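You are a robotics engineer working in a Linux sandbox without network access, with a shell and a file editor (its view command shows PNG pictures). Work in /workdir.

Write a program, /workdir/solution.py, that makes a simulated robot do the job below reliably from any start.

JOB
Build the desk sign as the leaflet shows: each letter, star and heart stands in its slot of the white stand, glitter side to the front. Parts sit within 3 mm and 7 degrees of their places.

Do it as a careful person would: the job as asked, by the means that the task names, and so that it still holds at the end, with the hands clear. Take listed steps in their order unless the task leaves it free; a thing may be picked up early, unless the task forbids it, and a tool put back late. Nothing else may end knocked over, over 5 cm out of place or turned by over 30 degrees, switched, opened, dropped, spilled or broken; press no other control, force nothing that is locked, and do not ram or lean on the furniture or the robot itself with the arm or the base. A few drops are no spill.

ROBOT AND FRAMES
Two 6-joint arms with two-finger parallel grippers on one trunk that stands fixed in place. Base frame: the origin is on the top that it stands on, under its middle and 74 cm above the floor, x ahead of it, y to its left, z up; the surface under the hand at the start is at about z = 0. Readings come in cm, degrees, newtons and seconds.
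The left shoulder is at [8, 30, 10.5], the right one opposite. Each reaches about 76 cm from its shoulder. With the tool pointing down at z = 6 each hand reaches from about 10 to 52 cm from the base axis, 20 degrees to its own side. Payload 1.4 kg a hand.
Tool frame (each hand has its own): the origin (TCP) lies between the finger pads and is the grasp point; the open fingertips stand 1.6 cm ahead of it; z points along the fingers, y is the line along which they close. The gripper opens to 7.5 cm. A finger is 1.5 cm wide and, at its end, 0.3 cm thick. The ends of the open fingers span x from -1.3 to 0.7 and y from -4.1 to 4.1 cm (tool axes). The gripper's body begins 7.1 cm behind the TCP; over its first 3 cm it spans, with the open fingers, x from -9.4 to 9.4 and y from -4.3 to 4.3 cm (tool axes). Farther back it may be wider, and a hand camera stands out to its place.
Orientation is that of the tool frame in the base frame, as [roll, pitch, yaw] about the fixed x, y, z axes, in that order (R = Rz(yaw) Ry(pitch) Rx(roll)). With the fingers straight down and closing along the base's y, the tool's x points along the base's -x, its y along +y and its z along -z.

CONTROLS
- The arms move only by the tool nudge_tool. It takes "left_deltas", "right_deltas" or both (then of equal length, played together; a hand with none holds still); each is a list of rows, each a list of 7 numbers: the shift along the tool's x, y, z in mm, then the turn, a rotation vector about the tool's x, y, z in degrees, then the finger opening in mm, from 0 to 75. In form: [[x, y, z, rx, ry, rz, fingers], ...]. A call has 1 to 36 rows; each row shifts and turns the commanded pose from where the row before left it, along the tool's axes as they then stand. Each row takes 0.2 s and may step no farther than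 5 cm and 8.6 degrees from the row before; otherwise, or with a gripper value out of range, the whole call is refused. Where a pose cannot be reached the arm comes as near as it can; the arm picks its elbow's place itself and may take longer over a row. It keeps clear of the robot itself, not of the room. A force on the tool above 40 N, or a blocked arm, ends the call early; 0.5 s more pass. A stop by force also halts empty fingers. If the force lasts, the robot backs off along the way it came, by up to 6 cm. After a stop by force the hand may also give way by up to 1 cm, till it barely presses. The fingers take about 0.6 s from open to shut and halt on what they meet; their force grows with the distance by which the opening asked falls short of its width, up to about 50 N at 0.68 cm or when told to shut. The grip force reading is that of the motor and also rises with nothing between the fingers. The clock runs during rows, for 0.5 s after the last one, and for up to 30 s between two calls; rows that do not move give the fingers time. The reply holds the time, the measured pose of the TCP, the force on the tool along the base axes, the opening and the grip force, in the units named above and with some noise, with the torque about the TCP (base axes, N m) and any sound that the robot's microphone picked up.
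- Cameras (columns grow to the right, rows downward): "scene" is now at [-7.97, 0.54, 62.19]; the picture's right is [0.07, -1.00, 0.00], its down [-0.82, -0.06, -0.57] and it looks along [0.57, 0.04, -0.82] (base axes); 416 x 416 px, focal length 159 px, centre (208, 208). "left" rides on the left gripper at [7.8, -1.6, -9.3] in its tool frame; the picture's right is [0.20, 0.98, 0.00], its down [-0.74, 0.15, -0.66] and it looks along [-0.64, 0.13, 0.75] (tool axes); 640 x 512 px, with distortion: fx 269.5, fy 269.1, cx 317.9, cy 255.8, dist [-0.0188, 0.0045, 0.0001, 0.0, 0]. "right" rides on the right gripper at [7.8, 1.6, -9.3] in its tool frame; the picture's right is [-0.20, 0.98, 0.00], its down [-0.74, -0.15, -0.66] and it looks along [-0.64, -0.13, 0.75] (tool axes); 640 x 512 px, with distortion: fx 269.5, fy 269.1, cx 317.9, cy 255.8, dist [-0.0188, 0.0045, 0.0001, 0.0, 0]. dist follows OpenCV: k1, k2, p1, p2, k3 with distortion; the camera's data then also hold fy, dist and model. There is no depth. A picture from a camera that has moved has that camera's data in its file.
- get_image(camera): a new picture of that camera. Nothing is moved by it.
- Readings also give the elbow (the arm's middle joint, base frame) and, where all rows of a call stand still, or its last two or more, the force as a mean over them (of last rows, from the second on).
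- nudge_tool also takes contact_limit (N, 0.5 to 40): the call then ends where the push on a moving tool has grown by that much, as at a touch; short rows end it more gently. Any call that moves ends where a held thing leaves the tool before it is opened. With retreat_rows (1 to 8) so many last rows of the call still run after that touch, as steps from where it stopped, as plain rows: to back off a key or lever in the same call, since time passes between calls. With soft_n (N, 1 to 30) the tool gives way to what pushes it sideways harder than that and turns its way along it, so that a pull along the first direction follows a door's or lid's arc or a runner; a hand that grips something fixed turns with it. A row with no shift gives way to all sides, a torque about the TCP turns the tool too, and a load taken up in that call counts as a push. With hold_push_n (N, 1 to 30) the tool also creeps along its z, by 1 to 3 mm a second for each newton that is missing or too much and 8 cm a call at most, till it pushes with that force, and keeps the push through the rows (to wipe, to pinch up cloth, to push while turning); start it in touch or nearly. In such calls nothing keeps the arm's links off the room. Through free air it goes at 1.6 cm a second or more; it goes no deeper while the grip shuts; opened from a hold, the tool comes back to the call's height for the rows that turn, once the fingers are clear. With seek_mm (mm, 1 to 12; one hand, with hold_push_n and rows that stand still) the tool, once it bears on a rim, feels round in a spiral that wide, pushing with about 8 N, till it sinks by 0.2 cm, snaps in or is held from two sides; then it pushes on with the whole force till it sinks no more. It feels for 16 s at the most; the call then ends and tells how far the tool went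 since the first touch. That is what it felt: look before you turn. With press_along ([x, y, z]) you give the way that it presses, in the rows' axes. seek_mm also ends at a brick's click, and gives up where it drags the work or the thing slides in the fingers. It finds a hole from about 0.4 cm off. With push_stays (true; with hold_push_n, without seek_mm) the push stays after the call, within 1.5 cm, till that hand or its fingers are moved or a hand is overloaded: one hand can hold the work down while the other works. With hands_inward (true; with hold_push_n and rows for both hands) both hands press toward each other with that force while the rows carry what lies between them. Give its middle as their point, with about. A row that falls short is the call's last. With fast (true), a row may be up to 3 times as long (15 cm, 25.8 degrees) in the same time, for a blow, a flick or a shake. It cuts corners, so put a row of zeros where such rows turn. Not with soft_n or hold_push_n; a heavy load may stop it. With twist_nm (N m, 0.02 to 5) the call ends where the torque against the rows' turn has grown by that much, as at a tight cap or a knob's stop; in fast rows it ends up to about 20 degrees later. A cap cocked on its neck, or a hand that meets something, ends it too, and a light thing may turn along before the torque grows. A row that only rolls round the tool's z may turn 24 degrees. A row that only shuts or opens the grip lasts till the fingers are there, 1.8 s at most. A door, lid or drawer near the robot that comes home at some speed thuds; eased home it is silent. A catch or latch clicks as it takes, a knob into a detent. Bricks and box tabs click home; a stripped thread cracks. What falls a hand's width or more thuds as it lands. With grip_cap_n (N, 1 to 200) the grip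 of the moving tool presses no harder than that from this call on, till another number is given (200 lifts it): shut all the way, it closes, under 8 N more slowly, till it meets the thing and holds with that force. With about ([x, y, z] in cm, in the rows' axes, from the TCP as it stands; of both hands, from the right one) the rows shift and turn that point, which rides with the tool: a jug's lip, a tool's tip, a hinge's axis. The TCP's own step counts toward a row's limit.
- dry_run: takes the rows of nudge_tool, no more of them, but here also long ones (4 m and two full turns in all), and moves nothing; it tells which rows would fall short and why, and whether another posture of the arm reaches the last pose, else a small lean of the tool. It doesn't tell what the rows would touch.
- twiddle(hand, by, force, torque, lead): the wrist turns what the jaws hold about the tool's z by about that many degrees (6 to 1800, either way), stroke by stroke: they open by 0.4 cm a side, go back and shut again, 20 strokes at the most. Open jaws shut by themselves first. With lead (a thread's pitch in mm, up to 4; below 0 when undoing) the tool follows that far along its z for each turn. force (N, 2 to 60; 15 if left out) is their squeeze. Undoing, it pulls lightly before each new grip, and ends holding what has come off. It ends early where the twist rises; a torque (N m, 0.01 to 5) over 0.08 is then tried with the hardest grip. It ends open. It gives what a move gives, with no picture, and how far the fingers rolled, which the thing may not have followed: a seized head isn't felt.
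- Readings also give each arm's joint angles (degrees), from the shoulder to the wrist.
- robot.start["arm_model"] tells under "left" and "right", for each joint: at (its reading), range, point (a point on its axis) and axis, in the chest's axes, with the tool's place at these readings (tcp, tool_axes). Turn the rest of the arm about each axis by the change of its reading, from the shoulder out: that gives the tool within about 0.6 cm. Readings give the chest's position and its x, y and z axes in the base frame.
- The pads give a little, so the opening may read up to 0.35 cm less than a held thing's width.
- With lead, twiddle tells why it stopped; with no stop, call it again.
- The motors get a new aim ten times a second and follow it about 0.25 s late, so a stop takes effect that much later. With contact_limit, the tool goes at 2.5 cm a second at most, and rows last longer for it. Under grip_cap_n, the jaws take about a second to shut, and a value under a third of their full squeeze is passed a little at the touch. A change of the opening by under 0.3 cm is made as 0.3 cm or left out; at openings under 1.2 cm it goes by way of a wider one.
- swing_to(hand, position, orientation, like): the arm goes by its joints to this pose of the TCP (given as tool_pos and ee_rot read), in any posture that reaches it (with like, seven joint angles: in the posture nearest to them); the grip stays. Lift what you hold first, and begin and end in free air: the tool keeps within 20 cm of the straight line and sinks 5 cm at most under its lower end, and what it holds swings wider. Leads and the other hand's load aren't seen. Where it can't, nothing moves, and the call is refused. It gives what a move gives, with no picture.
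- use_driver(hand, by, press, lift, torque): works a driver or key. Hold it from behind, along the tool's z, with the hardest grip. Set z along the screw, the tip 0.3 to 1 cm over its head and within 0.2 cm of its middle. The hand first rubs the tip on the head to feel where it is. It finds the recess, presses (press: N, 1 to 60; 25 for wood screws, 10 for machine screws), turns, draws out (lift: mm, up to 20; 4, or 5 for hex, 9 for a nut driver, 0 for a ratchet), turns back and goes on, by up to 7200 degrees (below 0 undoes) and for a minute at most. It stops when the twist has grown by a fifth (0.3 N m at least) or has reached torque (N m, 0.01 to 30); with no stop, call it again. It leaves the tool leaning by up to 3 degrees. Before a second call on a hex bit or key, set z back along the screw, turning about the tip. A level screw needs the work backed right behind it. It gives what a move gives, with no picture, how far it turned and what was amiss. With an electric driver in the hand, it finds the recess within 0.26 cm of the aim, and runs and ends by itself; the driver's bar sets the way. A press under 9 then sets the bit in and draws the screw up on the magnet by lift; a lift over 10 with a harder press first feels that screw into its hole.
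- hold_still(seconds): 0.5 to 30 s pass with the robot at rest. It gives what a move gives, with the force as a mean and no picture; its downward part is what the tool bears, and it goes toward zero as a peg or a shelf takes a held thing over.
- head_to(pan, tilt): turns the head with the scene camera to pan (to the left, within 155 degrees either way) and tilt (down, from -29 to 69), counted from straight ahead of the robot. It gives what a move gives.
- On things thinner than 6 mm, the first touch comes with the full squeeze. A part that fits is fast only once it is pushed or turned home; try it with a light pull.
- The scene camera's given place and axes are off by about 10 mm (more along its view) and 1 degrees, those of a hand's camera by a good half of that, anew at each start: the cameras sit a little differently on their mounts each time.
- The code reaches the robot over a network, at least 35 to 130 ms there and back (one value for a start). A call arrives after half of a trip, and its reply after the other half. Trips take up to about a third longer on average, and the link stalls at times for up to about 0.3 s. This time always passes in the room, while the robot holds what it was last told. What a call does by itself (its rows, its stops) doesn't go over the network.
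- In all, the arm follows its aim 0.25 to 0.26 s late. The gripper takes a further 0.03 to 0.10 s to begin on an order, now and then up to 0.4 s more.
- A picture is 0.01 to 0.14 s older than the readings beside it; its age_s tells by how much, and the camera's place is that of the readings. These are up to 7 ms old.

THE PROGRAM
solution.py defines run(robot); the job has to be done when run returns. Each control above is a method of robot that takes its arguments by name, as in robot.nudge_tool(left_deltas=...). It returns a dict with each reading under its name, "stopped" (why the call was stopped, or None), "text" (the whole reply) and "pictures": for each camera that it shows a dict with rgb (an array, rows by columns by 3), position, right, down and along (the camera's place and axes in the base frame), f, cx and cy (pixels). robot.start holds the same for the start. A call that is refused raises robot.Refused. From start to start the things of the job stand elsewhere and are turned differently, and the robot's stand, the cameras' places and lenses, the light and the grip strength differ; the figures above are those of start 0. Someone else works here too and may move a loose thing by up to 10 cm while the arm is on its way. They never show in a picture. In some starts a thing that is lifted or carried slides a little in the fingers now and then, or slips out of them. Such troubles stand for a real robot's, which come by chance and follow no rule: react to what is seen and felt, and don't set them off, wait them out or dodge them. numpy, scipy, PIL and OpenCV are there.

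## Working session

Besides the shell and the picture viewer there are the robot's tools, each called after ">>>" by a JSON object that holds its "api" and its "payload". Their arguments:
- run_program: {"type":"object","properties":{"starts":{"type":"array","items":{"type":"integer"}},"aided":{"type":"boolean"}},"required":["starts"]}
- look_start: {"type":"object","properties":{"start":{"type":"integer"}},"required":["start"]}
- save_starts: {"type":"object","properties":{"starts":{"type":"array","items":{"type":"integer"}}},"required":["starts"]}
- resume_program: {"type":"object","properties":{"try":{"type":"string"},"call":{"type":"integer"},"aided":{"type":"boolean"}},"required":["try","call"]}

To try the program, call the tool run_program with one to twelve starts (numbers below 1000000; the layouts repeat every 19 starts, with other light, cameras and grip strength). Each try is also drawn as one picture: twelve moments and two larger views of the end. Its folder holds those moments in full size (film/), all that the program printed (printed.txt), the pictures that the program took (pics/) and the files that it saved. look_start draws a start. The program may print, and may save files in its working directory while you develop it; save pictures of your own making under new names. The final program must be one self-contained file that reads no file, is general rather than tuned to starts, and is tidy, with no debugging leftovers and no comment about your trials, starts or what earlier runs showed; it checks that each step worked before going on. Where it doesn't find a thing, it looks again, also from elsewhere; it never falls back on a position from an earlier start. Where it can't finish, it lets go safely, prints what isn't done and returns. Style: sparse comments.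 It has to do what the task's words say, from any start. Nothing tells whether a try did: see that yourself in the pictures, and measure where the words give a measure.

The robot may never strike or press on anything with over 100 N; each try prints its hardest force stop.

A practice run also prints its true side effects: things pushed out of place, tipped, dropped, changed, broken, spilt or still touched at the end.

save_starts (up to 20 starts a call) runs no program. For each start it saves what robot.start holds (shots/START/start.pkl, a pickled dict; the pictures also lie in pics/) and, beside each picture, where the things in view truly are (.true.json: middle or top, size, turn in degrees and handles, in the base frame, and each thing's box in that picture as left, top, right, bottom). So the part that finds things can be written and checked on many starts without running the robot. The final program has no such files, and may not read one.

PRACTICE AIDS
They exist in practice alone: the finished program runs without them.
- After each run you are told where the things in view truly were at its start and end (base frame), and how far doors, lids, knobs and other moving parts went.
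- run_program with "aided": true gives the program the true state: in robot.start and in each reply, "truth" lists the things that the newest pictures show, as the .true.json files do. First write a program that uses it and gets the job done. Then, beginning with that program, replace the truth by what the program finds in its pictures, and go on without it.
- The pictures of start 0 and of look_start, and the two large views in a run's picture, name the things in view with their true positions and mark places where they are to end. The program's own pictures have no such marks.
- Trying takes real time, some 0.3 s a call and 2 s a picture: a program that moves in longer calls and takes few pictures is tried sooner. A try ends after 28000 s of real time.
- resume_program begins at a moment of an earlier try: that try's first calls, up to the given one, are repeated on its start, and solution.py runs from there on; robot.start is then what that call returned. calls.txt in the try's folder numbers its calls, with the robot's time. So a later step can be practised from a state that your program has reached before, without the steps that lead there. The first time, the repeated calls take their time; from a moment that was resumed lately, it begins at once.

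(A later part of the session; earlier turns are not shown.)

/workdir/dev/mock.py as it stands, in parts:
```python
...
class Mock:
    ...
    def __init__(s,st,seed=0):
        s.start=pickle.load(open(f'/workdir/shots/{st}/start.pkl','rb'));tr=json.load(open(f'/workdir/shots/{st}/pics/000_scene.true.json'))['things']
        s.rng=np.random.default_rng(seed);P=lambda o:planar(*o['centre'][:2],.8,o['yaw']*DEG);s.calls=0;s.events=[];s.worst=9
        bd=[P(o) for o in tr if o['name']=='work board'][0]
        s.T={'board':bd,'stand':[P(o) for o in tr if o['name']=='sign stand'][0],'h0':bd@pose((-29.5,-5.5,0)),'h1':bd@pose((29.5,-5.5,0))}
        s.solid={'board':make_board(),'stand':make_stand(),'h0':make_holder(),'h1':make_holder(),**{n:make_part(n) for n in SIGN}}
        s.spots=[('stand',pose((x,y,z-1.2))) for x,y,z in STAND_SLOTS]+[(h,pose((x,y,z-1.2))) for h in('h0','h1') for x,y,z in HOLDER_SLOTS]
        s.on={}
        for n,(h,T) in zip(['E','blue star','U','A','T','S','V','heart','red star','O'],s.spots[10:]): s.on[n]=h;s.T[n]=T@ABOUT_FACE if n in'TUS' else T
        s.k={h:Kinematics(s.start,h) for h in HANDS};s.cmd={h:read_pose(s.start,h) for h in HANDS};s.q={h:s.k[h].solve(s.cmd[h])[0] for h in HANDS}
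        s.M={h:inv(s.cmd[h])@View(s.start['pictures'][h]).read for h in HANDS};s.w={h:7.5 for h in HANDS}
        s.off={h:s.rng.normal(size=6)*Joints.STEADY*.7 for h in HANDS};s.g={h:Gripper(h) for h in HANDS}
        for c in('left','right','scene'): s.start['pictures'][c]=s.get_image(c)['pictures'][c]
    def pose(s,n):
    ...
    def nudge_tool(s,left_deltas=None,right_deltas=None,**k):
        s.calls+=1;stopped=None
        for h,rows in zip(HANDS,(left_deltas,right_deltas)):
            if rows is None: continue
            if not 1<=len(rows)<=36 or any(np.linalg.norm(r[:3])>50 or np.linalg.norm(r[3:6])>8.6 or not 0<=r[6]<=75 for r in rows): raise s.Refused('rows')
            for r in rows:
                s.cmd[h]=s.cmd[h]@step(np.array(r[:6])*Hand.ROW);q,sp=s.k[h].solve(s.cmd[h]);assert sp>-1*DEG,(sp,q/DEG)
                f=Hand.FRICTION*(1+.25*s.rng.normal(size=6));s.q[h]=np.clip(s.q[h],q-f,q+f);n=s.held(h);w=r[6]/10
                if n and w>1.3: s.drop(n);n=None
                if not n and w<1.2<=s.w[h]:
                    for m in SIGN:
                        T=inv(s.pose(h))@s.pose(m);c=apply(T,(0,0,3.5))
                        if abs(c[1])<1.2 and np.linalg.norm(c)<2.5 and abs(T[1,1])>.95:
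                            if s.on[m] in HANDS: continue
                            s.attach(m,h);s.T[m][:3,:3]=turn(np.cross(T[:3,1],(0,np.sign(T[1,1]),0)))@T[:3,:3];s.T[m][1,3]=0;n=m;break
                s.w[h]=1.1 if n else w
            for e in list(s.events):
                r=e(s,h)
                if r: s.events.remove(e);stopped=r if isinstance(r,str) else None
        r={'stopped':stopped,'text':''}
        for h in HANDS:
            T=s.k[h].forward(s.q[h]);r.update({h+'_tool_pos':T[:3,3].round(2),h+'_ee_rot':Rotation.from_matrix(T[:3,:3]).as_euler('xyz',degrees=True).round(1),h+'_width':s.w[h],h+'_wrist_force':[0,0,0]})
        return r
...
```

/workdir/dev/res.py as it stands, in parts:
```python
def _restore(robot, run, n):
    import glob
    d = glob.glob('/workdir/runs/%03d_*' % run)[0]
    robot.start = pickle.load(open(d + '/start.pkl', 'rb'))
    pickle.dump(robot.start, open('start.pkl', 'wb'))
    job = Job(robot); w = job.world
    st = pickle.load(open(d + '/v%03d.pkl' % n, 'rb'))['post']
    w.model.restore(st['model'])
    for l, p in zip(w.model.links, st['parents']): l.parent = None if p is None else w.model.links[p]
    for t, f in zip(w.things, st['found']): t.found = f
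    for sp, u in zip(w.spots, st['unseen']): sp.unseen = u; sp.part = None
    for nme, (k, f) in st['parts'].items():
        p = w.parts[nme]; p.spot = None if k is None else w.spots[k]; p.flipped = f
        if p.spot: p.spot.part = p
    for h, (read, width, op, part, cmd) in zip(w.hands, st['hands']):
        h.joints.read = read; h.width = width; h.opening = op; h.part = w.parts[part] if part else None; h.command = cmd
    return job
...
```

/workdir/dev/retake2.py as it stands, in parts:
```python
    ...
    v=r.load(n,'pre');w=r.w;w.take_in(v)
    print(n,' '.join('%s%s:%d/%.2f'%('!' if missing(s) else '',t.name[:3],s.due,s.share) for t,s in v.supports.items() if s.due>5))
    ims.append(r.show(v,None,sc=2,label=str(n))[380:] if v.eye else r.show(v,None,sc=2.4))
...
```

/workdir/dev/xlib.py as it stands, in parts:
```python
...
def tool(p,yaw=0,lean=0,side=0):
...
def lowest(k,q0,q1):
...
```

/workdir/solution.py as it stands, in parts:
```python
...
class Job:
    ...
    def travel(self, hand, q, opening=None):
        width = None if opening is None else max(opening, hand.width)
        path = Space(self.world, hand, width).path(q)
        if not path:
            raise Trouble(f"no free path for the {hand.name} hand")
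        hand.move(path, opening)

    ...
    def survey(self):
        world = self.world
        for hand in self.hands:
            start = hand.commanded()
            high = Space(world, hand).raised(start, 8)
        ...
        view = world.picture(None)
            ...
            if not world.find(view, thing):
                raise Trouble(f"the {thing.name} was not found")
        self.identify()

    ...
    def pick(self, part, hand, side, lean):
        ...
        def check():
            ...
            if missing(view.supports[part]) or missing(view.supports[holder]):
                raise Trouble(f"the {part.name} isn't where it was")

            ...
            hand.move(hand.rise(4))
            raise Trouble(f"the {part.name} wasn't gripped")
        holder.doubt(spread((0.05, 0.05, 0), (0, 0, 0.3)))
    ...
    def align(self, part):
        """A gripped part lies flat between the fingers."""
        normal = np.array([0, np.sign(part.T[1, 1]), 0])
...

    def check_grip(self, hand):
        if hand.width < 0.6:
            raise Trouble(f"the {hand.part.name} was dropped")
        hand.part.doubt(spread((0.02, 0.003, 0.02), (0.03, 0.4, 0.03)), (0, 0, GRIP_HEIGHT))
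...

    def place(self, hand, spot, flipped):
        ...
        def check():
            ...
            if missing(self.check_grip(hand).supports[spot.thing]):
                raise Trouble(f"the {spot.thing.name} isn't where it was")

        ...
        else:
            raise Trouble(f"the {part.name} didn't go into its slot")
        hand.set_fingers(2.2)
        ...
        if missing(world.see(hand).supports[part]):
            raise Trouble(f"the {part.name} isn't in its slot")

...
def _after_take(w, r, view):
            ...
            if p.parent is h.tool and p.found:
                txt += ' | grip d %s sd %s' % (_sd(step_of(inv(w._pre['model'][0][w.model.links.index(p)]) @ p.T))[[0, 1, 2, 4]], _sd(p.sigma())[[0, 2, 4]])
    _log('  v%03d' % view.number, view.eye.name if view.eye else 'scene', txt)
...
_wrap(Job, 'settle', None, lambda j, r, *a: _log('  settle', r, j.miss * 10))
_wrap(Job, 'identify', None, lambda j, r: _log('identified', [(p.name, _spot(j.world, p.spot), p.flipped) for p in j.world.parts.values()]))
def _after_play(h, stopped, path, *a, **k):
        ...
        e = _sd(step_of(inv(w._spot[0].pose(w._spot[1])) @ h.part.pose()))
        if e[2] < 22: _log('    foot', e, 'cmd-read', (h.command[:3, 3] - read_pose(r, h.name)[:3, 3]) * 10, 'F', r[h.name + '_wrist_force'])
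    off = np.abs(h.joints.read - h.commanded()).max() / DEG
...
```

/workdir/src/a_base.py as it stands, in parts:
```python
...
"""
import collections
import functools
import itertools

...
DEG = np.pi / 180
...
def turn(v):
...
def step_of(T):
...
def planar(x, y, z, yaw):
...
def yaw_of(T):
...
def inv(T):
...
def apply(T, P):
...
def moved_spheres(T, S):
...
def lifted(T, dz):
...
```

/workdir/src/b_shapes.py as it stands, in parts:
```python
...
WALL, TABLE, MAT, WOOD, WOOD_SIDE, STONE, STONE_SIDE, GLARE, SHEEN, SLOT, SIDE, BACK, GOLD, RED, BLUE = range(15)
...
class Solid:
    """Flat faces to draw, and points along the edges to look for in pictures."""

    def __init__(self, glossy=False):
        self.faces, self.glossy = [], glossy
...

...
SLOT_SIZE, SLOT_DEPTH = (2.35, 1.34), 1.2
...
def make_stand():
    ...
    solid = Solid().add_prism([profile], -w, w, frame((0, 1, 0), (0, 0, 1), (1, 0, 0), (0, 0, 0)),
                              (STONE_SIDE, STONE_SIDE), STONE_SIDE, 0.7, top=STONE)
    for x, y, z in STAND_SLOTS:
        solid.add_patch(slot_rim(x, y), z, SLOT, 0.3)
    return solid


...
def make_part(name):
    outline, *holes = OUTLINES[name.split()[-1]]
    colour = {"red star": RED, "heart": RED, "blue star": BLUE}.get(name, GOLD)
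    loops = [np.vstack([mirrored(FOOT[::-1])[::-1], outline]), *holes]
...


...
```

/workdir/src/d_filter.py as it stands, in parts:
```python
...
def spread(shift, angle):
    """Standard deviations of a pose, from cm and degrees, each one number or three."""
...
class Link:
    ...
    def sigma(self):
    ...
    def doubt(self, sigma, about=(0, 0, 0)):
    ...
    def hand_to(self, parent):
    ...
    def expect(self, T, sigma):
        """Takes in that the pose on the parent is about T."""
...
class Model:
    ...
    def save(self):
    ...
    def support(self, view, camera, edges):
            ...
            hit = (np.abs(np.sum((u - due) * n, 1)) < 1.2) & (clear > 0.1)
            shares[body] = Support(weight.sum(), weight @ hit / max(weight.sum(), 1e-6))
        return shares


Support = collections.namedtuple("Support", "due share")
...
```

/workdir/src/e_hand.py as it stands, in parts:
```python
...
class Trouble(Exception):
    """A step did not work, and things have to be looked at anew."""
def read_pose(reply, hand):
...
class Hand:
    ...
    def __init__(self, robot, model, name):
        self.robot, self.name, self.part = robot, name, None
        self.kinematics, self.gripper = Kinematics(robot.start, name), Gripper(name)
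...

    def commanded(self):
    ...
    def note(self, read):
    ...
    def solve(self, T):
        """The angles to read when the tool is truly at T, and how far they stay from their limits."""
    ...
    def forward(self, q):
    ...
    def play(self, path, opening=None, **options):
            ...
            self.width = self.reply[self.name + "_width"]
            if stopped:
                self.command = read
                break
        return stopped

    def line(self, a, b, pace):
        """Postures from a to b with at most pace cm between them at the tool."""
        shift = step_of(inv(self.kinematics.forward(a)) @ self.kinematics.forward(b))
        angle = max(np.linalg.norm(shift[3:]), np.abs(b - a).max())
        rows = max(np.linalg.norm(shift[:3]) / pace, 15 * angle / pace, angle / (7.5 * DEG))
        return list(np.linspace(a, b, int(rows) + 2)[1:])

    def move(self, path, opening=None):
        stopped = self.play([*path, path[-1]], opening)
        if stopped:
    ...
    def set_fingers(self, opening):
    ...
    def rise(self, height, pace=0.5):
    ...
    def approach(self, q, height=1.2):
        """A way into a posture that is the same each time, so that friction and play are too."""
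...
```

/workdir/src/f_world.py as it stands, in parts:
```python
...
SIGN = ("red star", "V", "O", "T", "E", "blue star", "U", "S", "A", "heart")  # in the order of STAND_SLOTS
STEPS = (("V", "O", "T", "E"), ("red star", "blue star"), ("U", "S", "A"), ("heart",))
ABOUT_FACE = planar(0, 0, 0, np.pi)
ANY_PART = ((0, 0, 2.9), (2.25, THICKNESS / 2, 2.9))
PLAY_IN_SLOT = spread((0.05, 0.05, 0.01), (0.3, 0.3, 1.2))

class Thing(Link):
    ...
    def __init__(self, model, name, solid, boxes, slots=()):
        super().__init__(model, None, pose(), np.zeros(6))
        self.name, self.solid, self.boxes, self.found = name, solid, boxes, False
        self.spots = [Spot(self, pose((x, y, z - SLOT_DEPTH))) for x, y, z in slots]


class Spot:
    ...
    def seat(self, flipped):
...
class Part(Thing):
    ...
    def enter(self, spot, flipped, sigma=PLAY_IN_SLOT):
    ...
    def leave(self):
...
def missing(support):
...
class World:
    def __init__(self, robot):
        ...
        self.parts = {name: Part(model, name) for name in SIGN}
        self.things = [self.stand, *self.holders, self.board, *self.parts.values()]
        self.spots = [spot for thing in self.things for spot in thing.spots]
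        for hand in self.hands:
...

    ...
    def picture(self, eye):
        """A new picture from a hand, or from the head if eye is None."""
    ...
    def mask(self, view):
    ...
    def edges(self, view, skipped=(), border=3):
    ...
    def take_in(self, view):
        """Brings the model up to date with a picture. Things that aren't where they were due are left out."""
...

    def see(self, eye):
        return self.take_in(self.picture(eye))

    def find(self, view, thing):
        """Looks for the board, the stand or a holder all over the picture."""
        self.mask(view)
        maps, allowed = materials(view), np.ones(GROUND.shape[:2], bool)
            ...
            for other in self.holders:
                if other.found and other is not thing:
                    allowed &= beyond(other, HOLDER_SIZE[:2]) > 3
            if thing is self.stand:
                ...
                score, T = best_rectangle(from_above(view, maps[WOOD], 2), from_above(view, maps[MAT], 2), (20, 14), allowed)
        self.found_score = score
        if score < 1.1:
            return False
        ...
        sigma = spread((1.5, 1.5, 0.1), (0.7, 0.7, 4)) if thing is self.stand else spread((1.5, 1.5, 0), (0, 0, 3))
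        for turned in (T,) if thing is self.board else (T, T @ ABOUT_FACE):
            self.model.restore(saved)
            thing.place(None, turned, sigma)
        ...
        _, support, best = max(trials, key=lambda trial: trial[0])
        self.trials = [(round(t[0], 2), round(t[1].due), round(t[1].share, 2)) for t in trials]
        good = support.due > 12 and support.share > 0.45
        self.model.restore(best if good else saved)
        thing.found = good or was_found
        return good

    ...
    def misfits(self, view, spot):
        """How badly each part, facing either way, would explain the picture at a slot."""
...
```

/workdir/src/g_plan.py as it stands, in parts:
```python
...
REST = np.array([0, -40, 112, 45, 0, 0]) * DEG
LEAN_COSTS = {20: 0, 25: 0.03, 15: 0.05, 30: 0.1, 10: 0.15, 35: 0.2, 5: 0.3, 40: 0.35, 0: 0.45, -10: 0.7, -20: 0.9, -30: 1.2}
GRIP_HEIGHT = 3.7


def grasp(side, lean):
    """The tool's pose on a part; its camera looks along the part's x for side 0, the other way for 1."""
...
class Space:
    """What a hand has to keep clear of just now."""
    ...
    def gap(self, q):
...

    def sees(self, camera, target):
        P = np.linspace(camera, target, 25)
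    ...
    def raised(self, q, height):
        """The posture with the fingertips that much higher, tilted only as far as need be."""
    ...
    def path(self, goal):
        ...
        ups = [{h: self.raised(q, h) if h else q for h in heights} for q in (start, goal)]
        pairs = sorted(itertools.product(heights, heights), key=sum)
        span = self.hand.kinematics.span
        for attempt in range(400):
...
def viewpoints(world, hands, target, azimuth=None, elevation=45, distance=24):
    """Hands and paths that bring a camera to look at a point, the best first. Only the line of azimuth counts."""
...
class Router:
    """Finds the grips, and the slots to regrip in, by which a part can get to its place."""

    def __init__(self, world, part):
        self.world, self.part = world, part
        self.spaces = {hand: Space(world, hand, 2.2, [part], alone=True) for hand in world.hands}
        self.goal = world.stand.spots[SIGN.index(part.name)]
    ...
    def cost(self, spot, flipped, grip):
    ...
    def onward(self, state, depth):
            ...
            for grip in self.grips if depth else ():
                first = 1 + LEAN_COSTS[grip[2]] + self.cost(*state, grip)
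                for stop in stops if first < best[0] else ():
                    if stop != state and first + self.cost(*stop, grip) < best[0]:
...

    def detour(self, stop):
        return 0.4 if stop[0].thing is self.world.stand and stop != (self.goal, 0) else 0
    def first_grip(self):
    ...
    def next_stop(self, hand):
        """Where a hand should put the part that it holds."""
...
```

View /workdir/z.png

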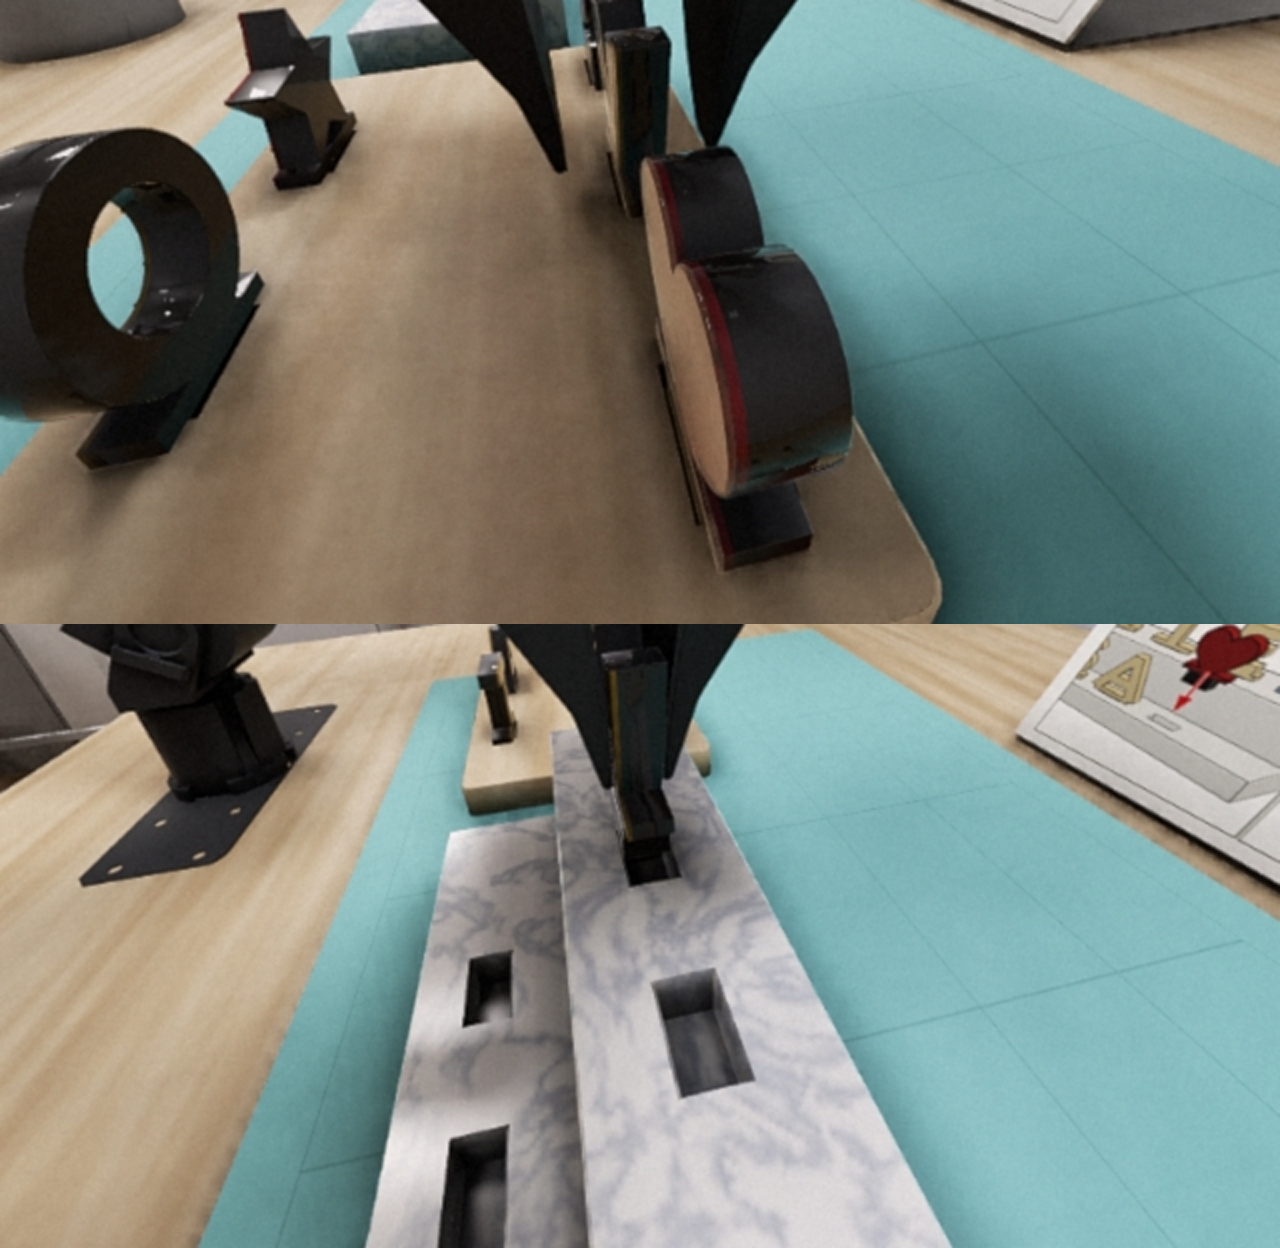

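```bash
cd /workdir && python - <<'EOF'
def sub(p,*pairs):
    s=open(p).read()
    for a,b in pairs:
        assert s.count(a)==1,(p,a,s.count(a))
        s=s.replace(a,b)
    open(p,'w').write(s)
sub('src/b_shapes.py',('''                              (STONE_SIDE, STONE_SIDE), STONE_SIDE, 0.7, top=STONE)
''','''                              (STONE_SIDE, STONE_SIDE), STONE_SIDE, 0.7, top=STONE)
    solid.edges = solid.edges[solid.edges[:, 0, 2] > 0.01]
'''))
sub('src/d_filter.py',('''            shares[body] = Support(weight.sum(), weight @ hit / max(weight.sum(), 1e-6))
''','''            way = np.abs(edges[body][1]).argmax(1)
            ways = [w @ hit / w.sum() + 0.2 for w in (weight * (way == k) for k in range(3)) if w.sum() > 15]
            shares[body] = Support(weight.sum(), min([weight @ hit / max(weight.sum(), 1e-6), *ways]))
'''))
sub('src/e_hand.py',('''            if stopped:
                self.command = read
                break
        return stopped
''','''            if stopped:
                self.take_stock()
                break
        return stopped

    def take_stock(self):
        """After a stop the commanded pose is unknown, so it is set to where the hand stands."""
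        at = {key: self.reply[f"{self.name}_{key}"] for key in ("tool_pos", "ee_rot", "joint angles")}
        self.command = read_pose(self.reply, self.name)
        with contextlib.suppress(self.robot.Refused):
            self.reply = self.robot.swing_to(hand=self.name, position=at["tool_pos"], orientation=at["ee_rot"],
                                             like=at["joint angles"])
            self.note(read_pose(self.reply, self.name))
'''))
sub('src/a_base.py',('import collections\n','import collections\nimport contextlib\n'))
sub('src/f_world.py',
('self.name, self.solid, self.boxes, self.found = name, solid, boxes, False','self.name, self.solid, self.boxes, self.found, self.astray = name, solid, boxes, False, False'),
('PLAY_IN_SLOT = spread((0.05, 0.05, 0.01), (0.3, 0.3, 1.2))','PLAY_IN_SLOT = spread((0.06, 0.06, 0.01), (0.3, 0.3, 1.5))'),
('''    def see(self, eye):
        return self.take_in(self.picture(eye))
''','''    def see(self, eye):
        view = self.take_in(self.picture(eye))
        for thing in self.carriers:
            thing.astray |= missing(view.supports[thing])
        return view
'''),
('''        self.things = [self.stand, *self.holders, self.board, *self.parts.values()]
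''','''        self.carriers = [self.stand, *self.holders]
        self.things = [*self.carriers, self.board, *self.parts.values()]
'''),
('''        self.found_score = score
''',''),
('''        self.trials = [(round(t[0], 2), round(t[1].due), round(t[1].share, 2)) for t in trials]
''',''),
('''        for turned in (T,) if thing is self.board else (T, T @ ABOUT_FACE):
''','''        choices = [T, T @ ABOUT_FACE]
        if was_found:
            choices = [max(choices, key=lambda choice: choice[:3, 0] @ thing.T[:3, 0])]
        for turned in choices[:1 if thing is self.board else 2]:
'''),
('''                if other.found and other is not thing:
''','''                if other.found and not other.astray and other is not thing:
'''),
('''        thing.found = good or was_found
''','''        thing.found, thing.astray = good or was_found, thing.astray and not good
'''))
sub('src/g_plan.py',
('''    def sees(self, camera''','''    def lowest(self, q):
        own = moved_spheres(self.hand.forward(q), self.own)
        return (own[:, 2] - own[:, 3]).min()

    def sees(self, camera'''),
('''        pairs = sorted(itertools.product(heights, heights), key=sum)
''','''        far = np.linalg.norm((self.hand.forward(goal) - self.hand.forward(start))[:2, 3]) > 7
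        costs = [{h: h + 3 * far * max(0, CRUISE - self.lowest(q)) for h, q in up.items()} for up in ups]
        pairs = sorted(itertools.product(heights, heights), key=lambda pair: costs[0][pair[0]] + costs[1][pair[1]])
'''),
('GRIP_HEIGHT = 3.7\n','GRIP_HEIGHT = 3.7\nCRUISE = 12.5  # clears the finished sign\n'),
('''    def __init__(self, world, part):
        self.world, self.part = world, part
''','''    def __init__(self, world, part, setbacks):
        self.world, self.part, self.setbacks = world, part, setbacks
'''),
('''                first = 1 + LEAN_COSTS[grip[2]] + self.cost(*state, grip)
''','''                first = 1 + LEAN_COSTS[grip[2]] + self.cost(*state, grip) + self.setback(state, grip)
'''),
('''    def detour(self, stop):''','''    def setback(self, state, grip):
        """Grips like those that have led to trouble are less welcome."""
        return sum(0.3 * np.exp(-abs(grip[2] - other[2]) / 10) for *where, other in self.setbacks
                   if where == [self.part, state] and other[:2] == grip[:2])

    def detour(self, stop):'''))
EOF
cat > src/h_job.py <<'EOF'


# ---------------------------------------------------------------- the job

class Job:
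    def __init__(self, robot):
        self.robot, self.world = robot, World(robot)
        self.hands, self.setbacks = self.world.hands, []

    def travel(self, hand, q, opening=None):
        width = None if opening is None else max(opening, hand.width)
        path = Space(self.world, hand, width).path(q)
        if not path:
            raise Trouble(f"no free path for the {hand.name} hand")
        hand.move(path, opening)

    def rest(self, hand):
        if np.abs(hand.commanded() - REST).max() > 5 * DEG:
            self.travel(hand, REST)

    def make_room(self, hand):
        for other in self.hands:
            if other is not hand:
                self.rest(other)

    def withdraw(self):
        """Takes both hands straight up and out of the head camera's way."""
        for hand in sorted(self.hands, key=lambda h: h.part is not None):
            if not hand.part and hand.opening < 2.2:
                hand.set_fingers(2.2)
            space, start = Space(self.world, hand), hand.commanded()
            height = CRUISE + 2 - space.lowest(start)
            if height > 0:
                ups = [start, *(space.raised(start, h) for h in np.linspace(0, height, 6)[1:])]
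                hand.move([q for a, b in zip(ups, ups[1:]) for q in hand.line(a, b, 0.8)])
            self.rest(hand)

    def look_at(self, target, hands=None, **wishes):
        """Takes a picture of a point with a hand's camera, if one can get there."""
        spaces = {hand: Space(self.world, hand, alone=hands is None) for hand in self.hands}
        for hand, q, camera in viewpoints(self.world, hands or [h for h in self.hands if not h.part], target, **wishes):
            if spaces[hand].lowest(q) > CRUISE - 3 and spaces[hand].gap(q) > 3 and spaces[hand].sees(camera, target):
                if hands is None:
                    self.make_room(hand)
                self.travel(hand, q)
                return self.world.see(hand)
        return None

    def face(self, thing, aside=0, distance=26):
        return self.look_at(apply(thing.pose(), (0, 0, thing.spots[0].T[2, 3] + 2)), distance=distance,
                            azimuth=yaw_of(thing.pose()) + (90 + aside) * DEG)

    def survey(self):
        """Finds the board, the stand and the holders, or checks that they are still in their places."""
        world = self.world
        self.withdraw()
        view = world.picture(None)
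        if all(thing.found for thing in world.carriers):
            for thing in world.carriers:
                thing.doubt(spread((0.3, 0.3, 0), (0, 0, 1)))
            supports = world.take_in(view).supports
            for thing in world.carriers:
                thing.astray |= supports[thing].share < 0.55
        wanted = [thing for thing in (world.board, *world.carriers) if thing.astray or not thing.found]
        for thing in wanted:
            if not thing.found:
                for spot in thing.spots:
                    spot.unseen = thing is not world.stand
            if not world.find(view, thing):
                raise Trouble(f"the {thing.name} was not found")
        if any(spot.unseen for spot in world.spots):
            self.identify()
        else:
            for thing in wanted:
                self.face(thing)

    def identify(self):
        world = self.world
        spots = [spot for spot in world.spots if spot.unseen]
        costs = {spot: [] for spot in spots}
        for holder in world.holders:
            for distance, aside in ((35, 0), (24, 0)):
                view = self.face(holder, aside, distance)
            for spot in spots:
                spot.unseen = False
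            world.mask(view)
            for spot in spots:
                spot.unseen = True
            for spot in holder.spots:
                costs[spot].append(world.misfits(view, spot))
        table = np.array([np.mean(costs[spot], 0) for spot in spots])
        for i, k in zip(*linear_sum_assignment(table.min(2))):
            spots[i].unseen = False
            world.parts[SIGN[k]].enter(spots[i], int(table[i, k].argmin()))
        self.table = table

    def come_over(self, hand, target, check, opening=None):
        """Goes to target(), after a look from a safe height."""
        self.make_room(hand)
        space, q = Space(self.world, hand), hand.solve(target())[0]
        if space.lowest(q) < CRUISE - 1.5:
            self.travel(hand, space.raised(q, CRUISE - space.lowest(q)), opening)
            check()
        self.travel(hand, hand.solve(target())[0], opening)
        check()

    def settle(self, hand, target, point, tolerance, tries):
        """Brings the tool to target() until a point of it lies within tolerance of its place."""
        for attempt in range(tries):
            q, spare = hand.solve(target())
            if spare < 1 * DEG:
                raise Trouble(f"the {hand.name} hand can't reach")
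            aim = q - (np.mean(hand.lags[-3:], 0) if hand.lags else hand.approach(q)[1])
            hand.move(hand.approach(aim)[0])
            hand.lags.append(hand.joints.read - aim)
            miss = inv(target()) @ hand.tool.pose()
            shift, across = target()[:3, :3] @ (apply(miss, point) - point), target()[:3, 1]
            shift = np.array([shift @ np.cross(across, (0, 0, 1)), shift @ across, shift[2]])
            if (np.abs(shift) < np.multiply(tolerance, 1 + attempt / 4)).all():
                return

    def pick(self, part, hand, side, lean):
        world, grip, holder = self.world, grasp(side, lean), part.spot.thing

        def check():
            view = world.see(hand)
            if missing(view.supports[part]) or holder.astray:
                raise Trouble(f"the {part.name} isn't where it was")

        def above(height):
            return lifted(part.pose() @ grip, height)
        opening = next((w for w in (3.4, 2.8) if Space(world, hand, w, [part], True).gap(hand.solve(above(0))[0]) > 0.6), 2.2)
        self.come_over(hand, lambda: above(5), check, opening)
        hand.lags = []
        self.settle(hand, lambda: above(4.2), np.zeros(3), (0.25, 0.12, 0.6), 3)
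        hand.move(hand.rise(above(0)[2, 3] - hand.tool.pose()[2, 3], 0.6))
        check()
        hand.set_fingers(0)
        if not 0.7 < hand.width < 1.5:
            raise Trouble(f"the {part.name} wasn't gripped")
        holder.doubt(spread((0.05, 0.05, 0), (0, 0, 0.3)))
        part.doubt(spread((0.03, 0.05, 0.01), (1.5, 0.5, 1.5)))
        part.hand_to(hand.tool)
        self.align(part)
        world.see(hand)
        part.leave()
        hand.part = part
        hand.move(hand.rise(2.6, 0.3))
        holder.doubt(spread((0.08, 0.08, 0), (0, 0, 0.5)))
        part.doubt(spread((0.02, 0.02, 0.02), (0.7, 0.4, 0.3)), (0, 0, GRIP_HEIGHT))
        self.check_grip(hand)

    def align(self, part):
        """A gripped part lies flat between the fingers."""
        normal = np.array([0, np.sign(part.T[1, 1]), 0])
        R = turn(np.cross(part.T[:3, 1], normal)) @ part.T[:3, :3]
        part.expect(pose(part.T[:3, 3] * (1, 0, 1), R), spread((10, 0.04, 10), (0.5, 100, 0.4)))

    def check_grip(self, hand):
        if hand.width < 0.6:
            raise Trouble(f"the {hand.part.name} was dropped")
        hand.part.doubt(spread((0.01, 0.005, 0.01), (0.1, 0.15, 0.05)), (0, 0, GRIP_HEIGHT))
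        support = self.world.see(hand).supports[hand.part]
        hand.unsure |= support.due > 5 and support.share < 0.4

    def inspect(self, hand):
        """Has the other hand's camera see how a part sits in the fingers."""
        part, others = hand.part, [h for h in self.hands if h is not hand]
        part.doubt(spread((0.4, 0.02, 0.4), (0.5, 8, 0.5)), (0, 0, GRIP_HEIGHT))
        for aside in (0, 30, -30):
            view = self.look_at(apply(part.pose(), (0, 0, 1)), others, elevation=25, distance=20,
                                azimuth=yaw_of(part.pose()) + (90 + aside) * DEG)
            if view and view.supports[part].due > 12 and view.supports[part].share > 0.55:
                break
        hand.unsure = False
        self.world.see(hand)
        self.make_room(hand)

    def place(self, hand, spot, flipped):
        world, part, bias = self.world, hand.part, np.zeros(3)

        def above(height):
            return lifted(spot.pose() @ pose(bias) @ inv(spot.T) @ spot.seat(flipped) @ inv(part.T), height)

        def check():
            spot.thing.doubt(spread((0.02, 0.02, 0.003), (0.01, 0.01, 0.06)))
            self.check_grip(hand)
            if spot.thing.astray:
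                raise Trouble(f"the {spot.thing.name} isn't where it was")

        def foot():
            return (inv(spot.pose()) @ part.pose())[:3, 3]
        self.come_over(hand, lambda: above(SLOT_DEPTH + 2), check)
        hand.lags = []
        for attempt in range(8):
            if hand.unsure or attempt in (3, 6):
                self.inspect(hand)
                bias[:] = 0
                self.travel(hand, hand.solve(above(SLOT_DEPTH + 2))[0])
                check()
            self.settle(hand, lambda: above(SLOT_DEPTH + 0.5), part.T[:3, 3], (0.05, 0.05, 0.3), 4)
            hand.move(hand.rise(SLOT_DEPTH - 0.8 - foot()[2], 0.15))
            bias[:2] -= 0.5 * np.clip(foot()[:2], -0.15, 0.15)
            for _ in range(2):
                if 0.2 < foot()[2] < SLOT_DEPTH - 0.17:
                    hand.move(hand.rise(-foot()[2] - 0.2, 0.2))
            if foot()[2] < 0.45:
                break
            hand.move(hand.rise(SLOT_DEPTH + 2 - foot()[2], 0.3))
            spot.thing.doubt(spread((0.08, 0.08, 0), (0, 0, 0.3)))
            part.doubt(spread((0.03, 0.02, 0.03), (0.4, 0.8, 0.1)), (0, 0, GRIP_HEIGHT))
            check()
        else:
            raise Trouble(f"the {part.name} didn't go into its slot")
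        hand.set_fingers(2.2)
        hand.part = None
        part.enter(spot, flipped, spread((0.06, 0.06, 0.05), (0.7, 0.7, 2)))
        spot.thing.doubt(spread((0.08, 0.08, 0), (0, 0, 0.3)))
        space, start = Space(world, hand), hand.commanded()
        hand.move(hand.rise(2.5, 0.4) + hand.line(space.raised(start, 2.5), space.raised(start, 5), 0.6))
        if missing(world.see(hand).supports[part]):
            raise Trouble(f"the {part.name} isn't in its slot")

    def advance(self, part):
        """Takes a part one move nearer to its place."""
        router = Router(self.world, part, self.setbacks)
        hand = next((h for h in self.hands if h.part is part), None)
        if hand:
            stop = router.next_stop(hand)
            if not stop:
                raise Trouble(f"no slot is in reach for the {part.name}")
            return self.place(hand, *stop)
        grip = router.first_grip()
        if not grip:
            raise Trouble(f"no way was found to bring the {part.name} to its slot")
        self.setbacks.append((part, (part.spot, part.flipped), grip))
        self.pick(part, *grip)

    def is_done(self, part):
        return part.spot is self.world.stand.spots[SIGN.index(part.name)] and not part.flipped

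    def build(self):
        world, troubles, fresh = self.world, 0, False
        order = [world.parts[name] for names in STEPS for name in names]
        while troubles < 6:
            try:
                if not fresh or any(thing.astray for thing in world.carriers):
                    self.survey()
                    fresh = True
                part = next((part for part in order if not self.is_done(part)), None)
                if not part:
                    return self.withdraw()
                self.advance(part)
            except Trouble as trouble:
                print(f"Looking again: {trouble}.")
                troubles, fresh = troubles + 1, False
                for hand in self.hands:
                    if hand.part and hand.width < 0.6:
                        self.withdraw()
                        world.picture(None)
                        self.face(world.stand)
                        return


def run(robot):
    Job(robot).build()
EOF
python - <<'EOF'
p='/workdir/src/e_hand.py';s=open(p).read()
s=s.replace("self.robot, self.name, self.part = robot, name, None","self.robot, self.name = robot, name\n        self.part, self.unsure, self.lags = None, False, []")
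open(p,'w').write(s)
EOF
cat > dev/hook.py <<'EOF'


# ================= development hooks
import pickle, time, traceback, builtins
np.set_printoptions(linewidth=200, suppress=True, precision=2)
_N = [0, 0]
_T0 = time.time()
_C = collections.Counter()
_LOG = []
def _log(*a):
    _LOG.append('[%d] ' % _N[1] + ' '.join(map(str, a)))
    open('log.txt', 'a').write(_LOG[-1] + '\n')
def print(*a):
    _log('PRINT', *a); builtins.print('[%d]' % _N[1], *a)
def _wrap(cls, name, before=None, after=None):
    f = getattr(cls, name)
    def g(self, *a, **k):
        if before: before(self, *a, **k)
        r = f(self, *a, **k)
        if after: after(self, r, *a, **k)
        return r
    setattr(cls, name, g)
def _sd(v): return np.r_[v[:3] * 10, v[3:] / DEG]
def _state(w):
    return dict(model=w.model.save(), parents=[None if l.parent is None else w.model.links.index(l.parent) for l in w.model.links],
                found=[t.found for t in w.things], unseen=[s.unseen for s in w.spots], astray=[t.astray for t in w.things],
                parts={n: (None if p.spot is None else w.spots.index(p.spot), p.flipped) for n, p in w.parts.items()},
                hands=[(h.joints.read.copy(), h.width, h.opening, h.part and h.part.name, h.command.copy()) for h in w.hands])
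def _truth(w, view):
    things = getattr(view, 'truth', None)
    if not things: return ''
    things = things['things'] if isinstance(things, dict) else things
    for o in things:
        _TR[o['name'] + (str(o['centre'][1] > 0) if 'holder' in o['name'] else '')] = o
    txt = ''
    st = _TR.get('sign stand')
    for h in w.hands:
        if h.part and st:
            key = {'red star': 'star', 'blue star': 'star', 'heart': 'heart'}.get(h.part.name, h.part.name.lower() + ' letter')
            S = planar(*st['centre'][:2], .8, st['yaw'] * DEG) @ inv(w.stand.pose())
            c = apply(S @ h.part.pose(), h.part.boxes[0][0])
            cand = [o for o in things if o['name'].endswith(' ' + key)]
            if cand:
                o = min(cand, key=lambda o: np.linalg.norm(o['centre'] - c))
                txt += ' true %s tilt %s/%.0f' % ((S @ h.part.pose())[:3, :3].T @ (o['centre'] - c) * 10, o['tilt'], np.arccos(min(1, (S @ h.part.pose())[2, 2])) / DEG)
    return txt
_TR = {}
def _before_take(w, view): w._pre = _state(w)
def _after_take(w, r, view):
    if not hasattr(view, 'number'): return
    pickle.dump(dict(pre=w._pre, post=_state(w), pic=view.raw, eye=view.eye and view.eye.name, truth=view.truth), open('v%03d.pkl' % view.number, 'wb'))
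    txt = ' '.join('%s%s:%d/%.2f' % ('!' if missing(s) else '', t.name[:3], s.due, s.share) for t, s in view.supports.items() if s.due > 4 and (missing(s) or not isinstance(t, Part) or t.parent in [h.tool for h in w.hands]))
    for h in w.hands:
        for p in w.parts.values():
            if p.parent is h.tool and p.found:
                txt += ' | grip d %s sd %s' % (_sd(step_of(inv(w._pre['model'][0][w.model.links.index(p)]) @ p.T))[[0, 1, 2, 4]], _sd(p.sigma())[[0, 2, 4]])
    _log('  v%03d' % view.number, view.eye.name if view.eye else 'scene', txt, _truth(w, view))
def _after_pic(w, view, eye):
    view.number = _N[0]; _N[0] += 1; view.raw = w.robot.last_picture; view.truth = w.robot.last_truth
    pickle.dump(dict(pre=_state(w), post=_state(w), pic=view.raw, eye=view.eye and view.eye.name, truth=view.truth), open('v%03d.pkl' % view.number, 'wb'))
_wrap(World, 'take_in', _before_take, _after_take)
_wrap(World, 'picture', None, _after_pic)
def _spot(w, s): return s and w.spots.index(s)
_wrap(Job, 'pick', lambda j, p, h, side, lean: (_C.update(['pick']), _log('PICK', p.name, h.name, side, lean, 'from', _spot(j.world, p.spot), 't=%d' % (time.time() - _T0))))
_wrap(Job, 'place', lambda j, h, s, f: (setattr(j.world, '_spot', (s, f)), _log('PLACE', h.part.name, _spot(j.world, s), f)), lambda j, r, h, s, f: (setattr(j.world, '_spot', None), _log('  seated', _sd(step_of(inv(s.seat(f)) @ s.part.T)))))
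_wrap(Job, 'settle', None, lambda j, r, h, *a: (_C.update(['land'] if h.part else []), _log('  settled')))
_wrap(Job, 'inspect', lambda j, h: (_C.update(['inspect']), _log('INSPECT', h.unsure)))
_wrap(Job, 'survey', lambda j: (_C.update(['survey']), _log('SURVEY', [t.astray for t in j.world.carriers])))
_wrap(Job, 'identify', None, lambda j, r: _log('identified', [(p.name, _spot(j.world, p.spot), p.flipped) for p in j.world.parts.values()], '\n', getattr(j, 'table', np.zeros(10)).reshape(10, -1)))
def _after_play(h, stopped, path, *a, **k):
    w = _W[0]; r = h.reply; txt = ''
    if h.part and getattr(w, '_spot', None):
        e = _sd(step_of(inv(w._spot[0].pose(w._spot[1])) @ h.part.pose()))
        if e[2] < 24: _log('    foot', e, 'cmd-read', (h.command[:3, 3] - read_pose(r, h.name)[:3, 3]) * 10, 'F', r[h.name + '_wrist_force'], 'w', h.width)
    off = np.abs(h.joints.read - h.commanded()).max() / DEG
    if stopped or off > 2.5 or 'short' in r['text'] or 'ound' in r['text']: _log('    !!', stopped, (h.joints.read - h.commanded()) / DEG, [l for l in r['text'].split('\n') if not l.startswith(('left', 'right', 'chest', 'head', 'clock'))])
_wrap(Hand, 'play', None, _after_play)
_W = []
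_wrap(World, '__init__', lambda w, robot: _W.append(w))
class _Robot:
    def __init__(s, r): s._r = r; s.start = r.start; s.Refused = r.Refused
    def __getattr__(s, n):
        def f(**k):
            r = getattr(s._r, n)(**k); _N[1] += 1
            if n == 'get_image': s.last_picture = dict(r['pictures'][k['camera']]); s.last_truth = r.get('truth')
            if r.get('stopped') or 'ound' in r.get('text', ''): _log('    reply', n, r['stopped'], [l for l in r['text'].split('\n') if not l.startswith(('left', 'right', 'chest', 'head'))])
            return r
        return f
_run = run
def run(robot):
    pickle.dump({k: v for k, v in robot.start.items()}, open('start.pkl', 'wb'))
    try: _run(_Robot(robot))
    except Exception: print(traceback.format_exc()[-700:])
    print('real', round(time.time() - _T0), 'cpu', round(time.process_time()), dict(_C))
EOF
./mk.sh; cd dev; rm -f /tmp/mock/log.txt; time python mock.py 8 | tail -20
```

```text
   MOCK V seated [-0.54 -0.18 -2.46]
   MOCK O seated [-0.82  0.36 -1.76]
   MOCK T seated [ 0.55  0.25 -1.2 ]
   MOCK E seated [ 0.52 -0.65 -2.7 ]
   MOCK red star seated [-0.96  0.72 -2.04]
   MOCK blue star seated [ 0.81  0.69 -1.63]
   MOCK U seated [-0.02  0.01 -2.39]
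   MOCK S seated [-0.63  0.   -2.44]
   MOCK A seated [ 0.53  0.34 -3.11]
   MOCK heart seated [ 0.54 -0.1  -1.95]
[247] real 39 cpu 57 {'survey': 1, 'pick': 10, 'land': 10}
MOCK result all done 162
real	0m39.369s
user	0m55.884s
sys	0m1.554s
```

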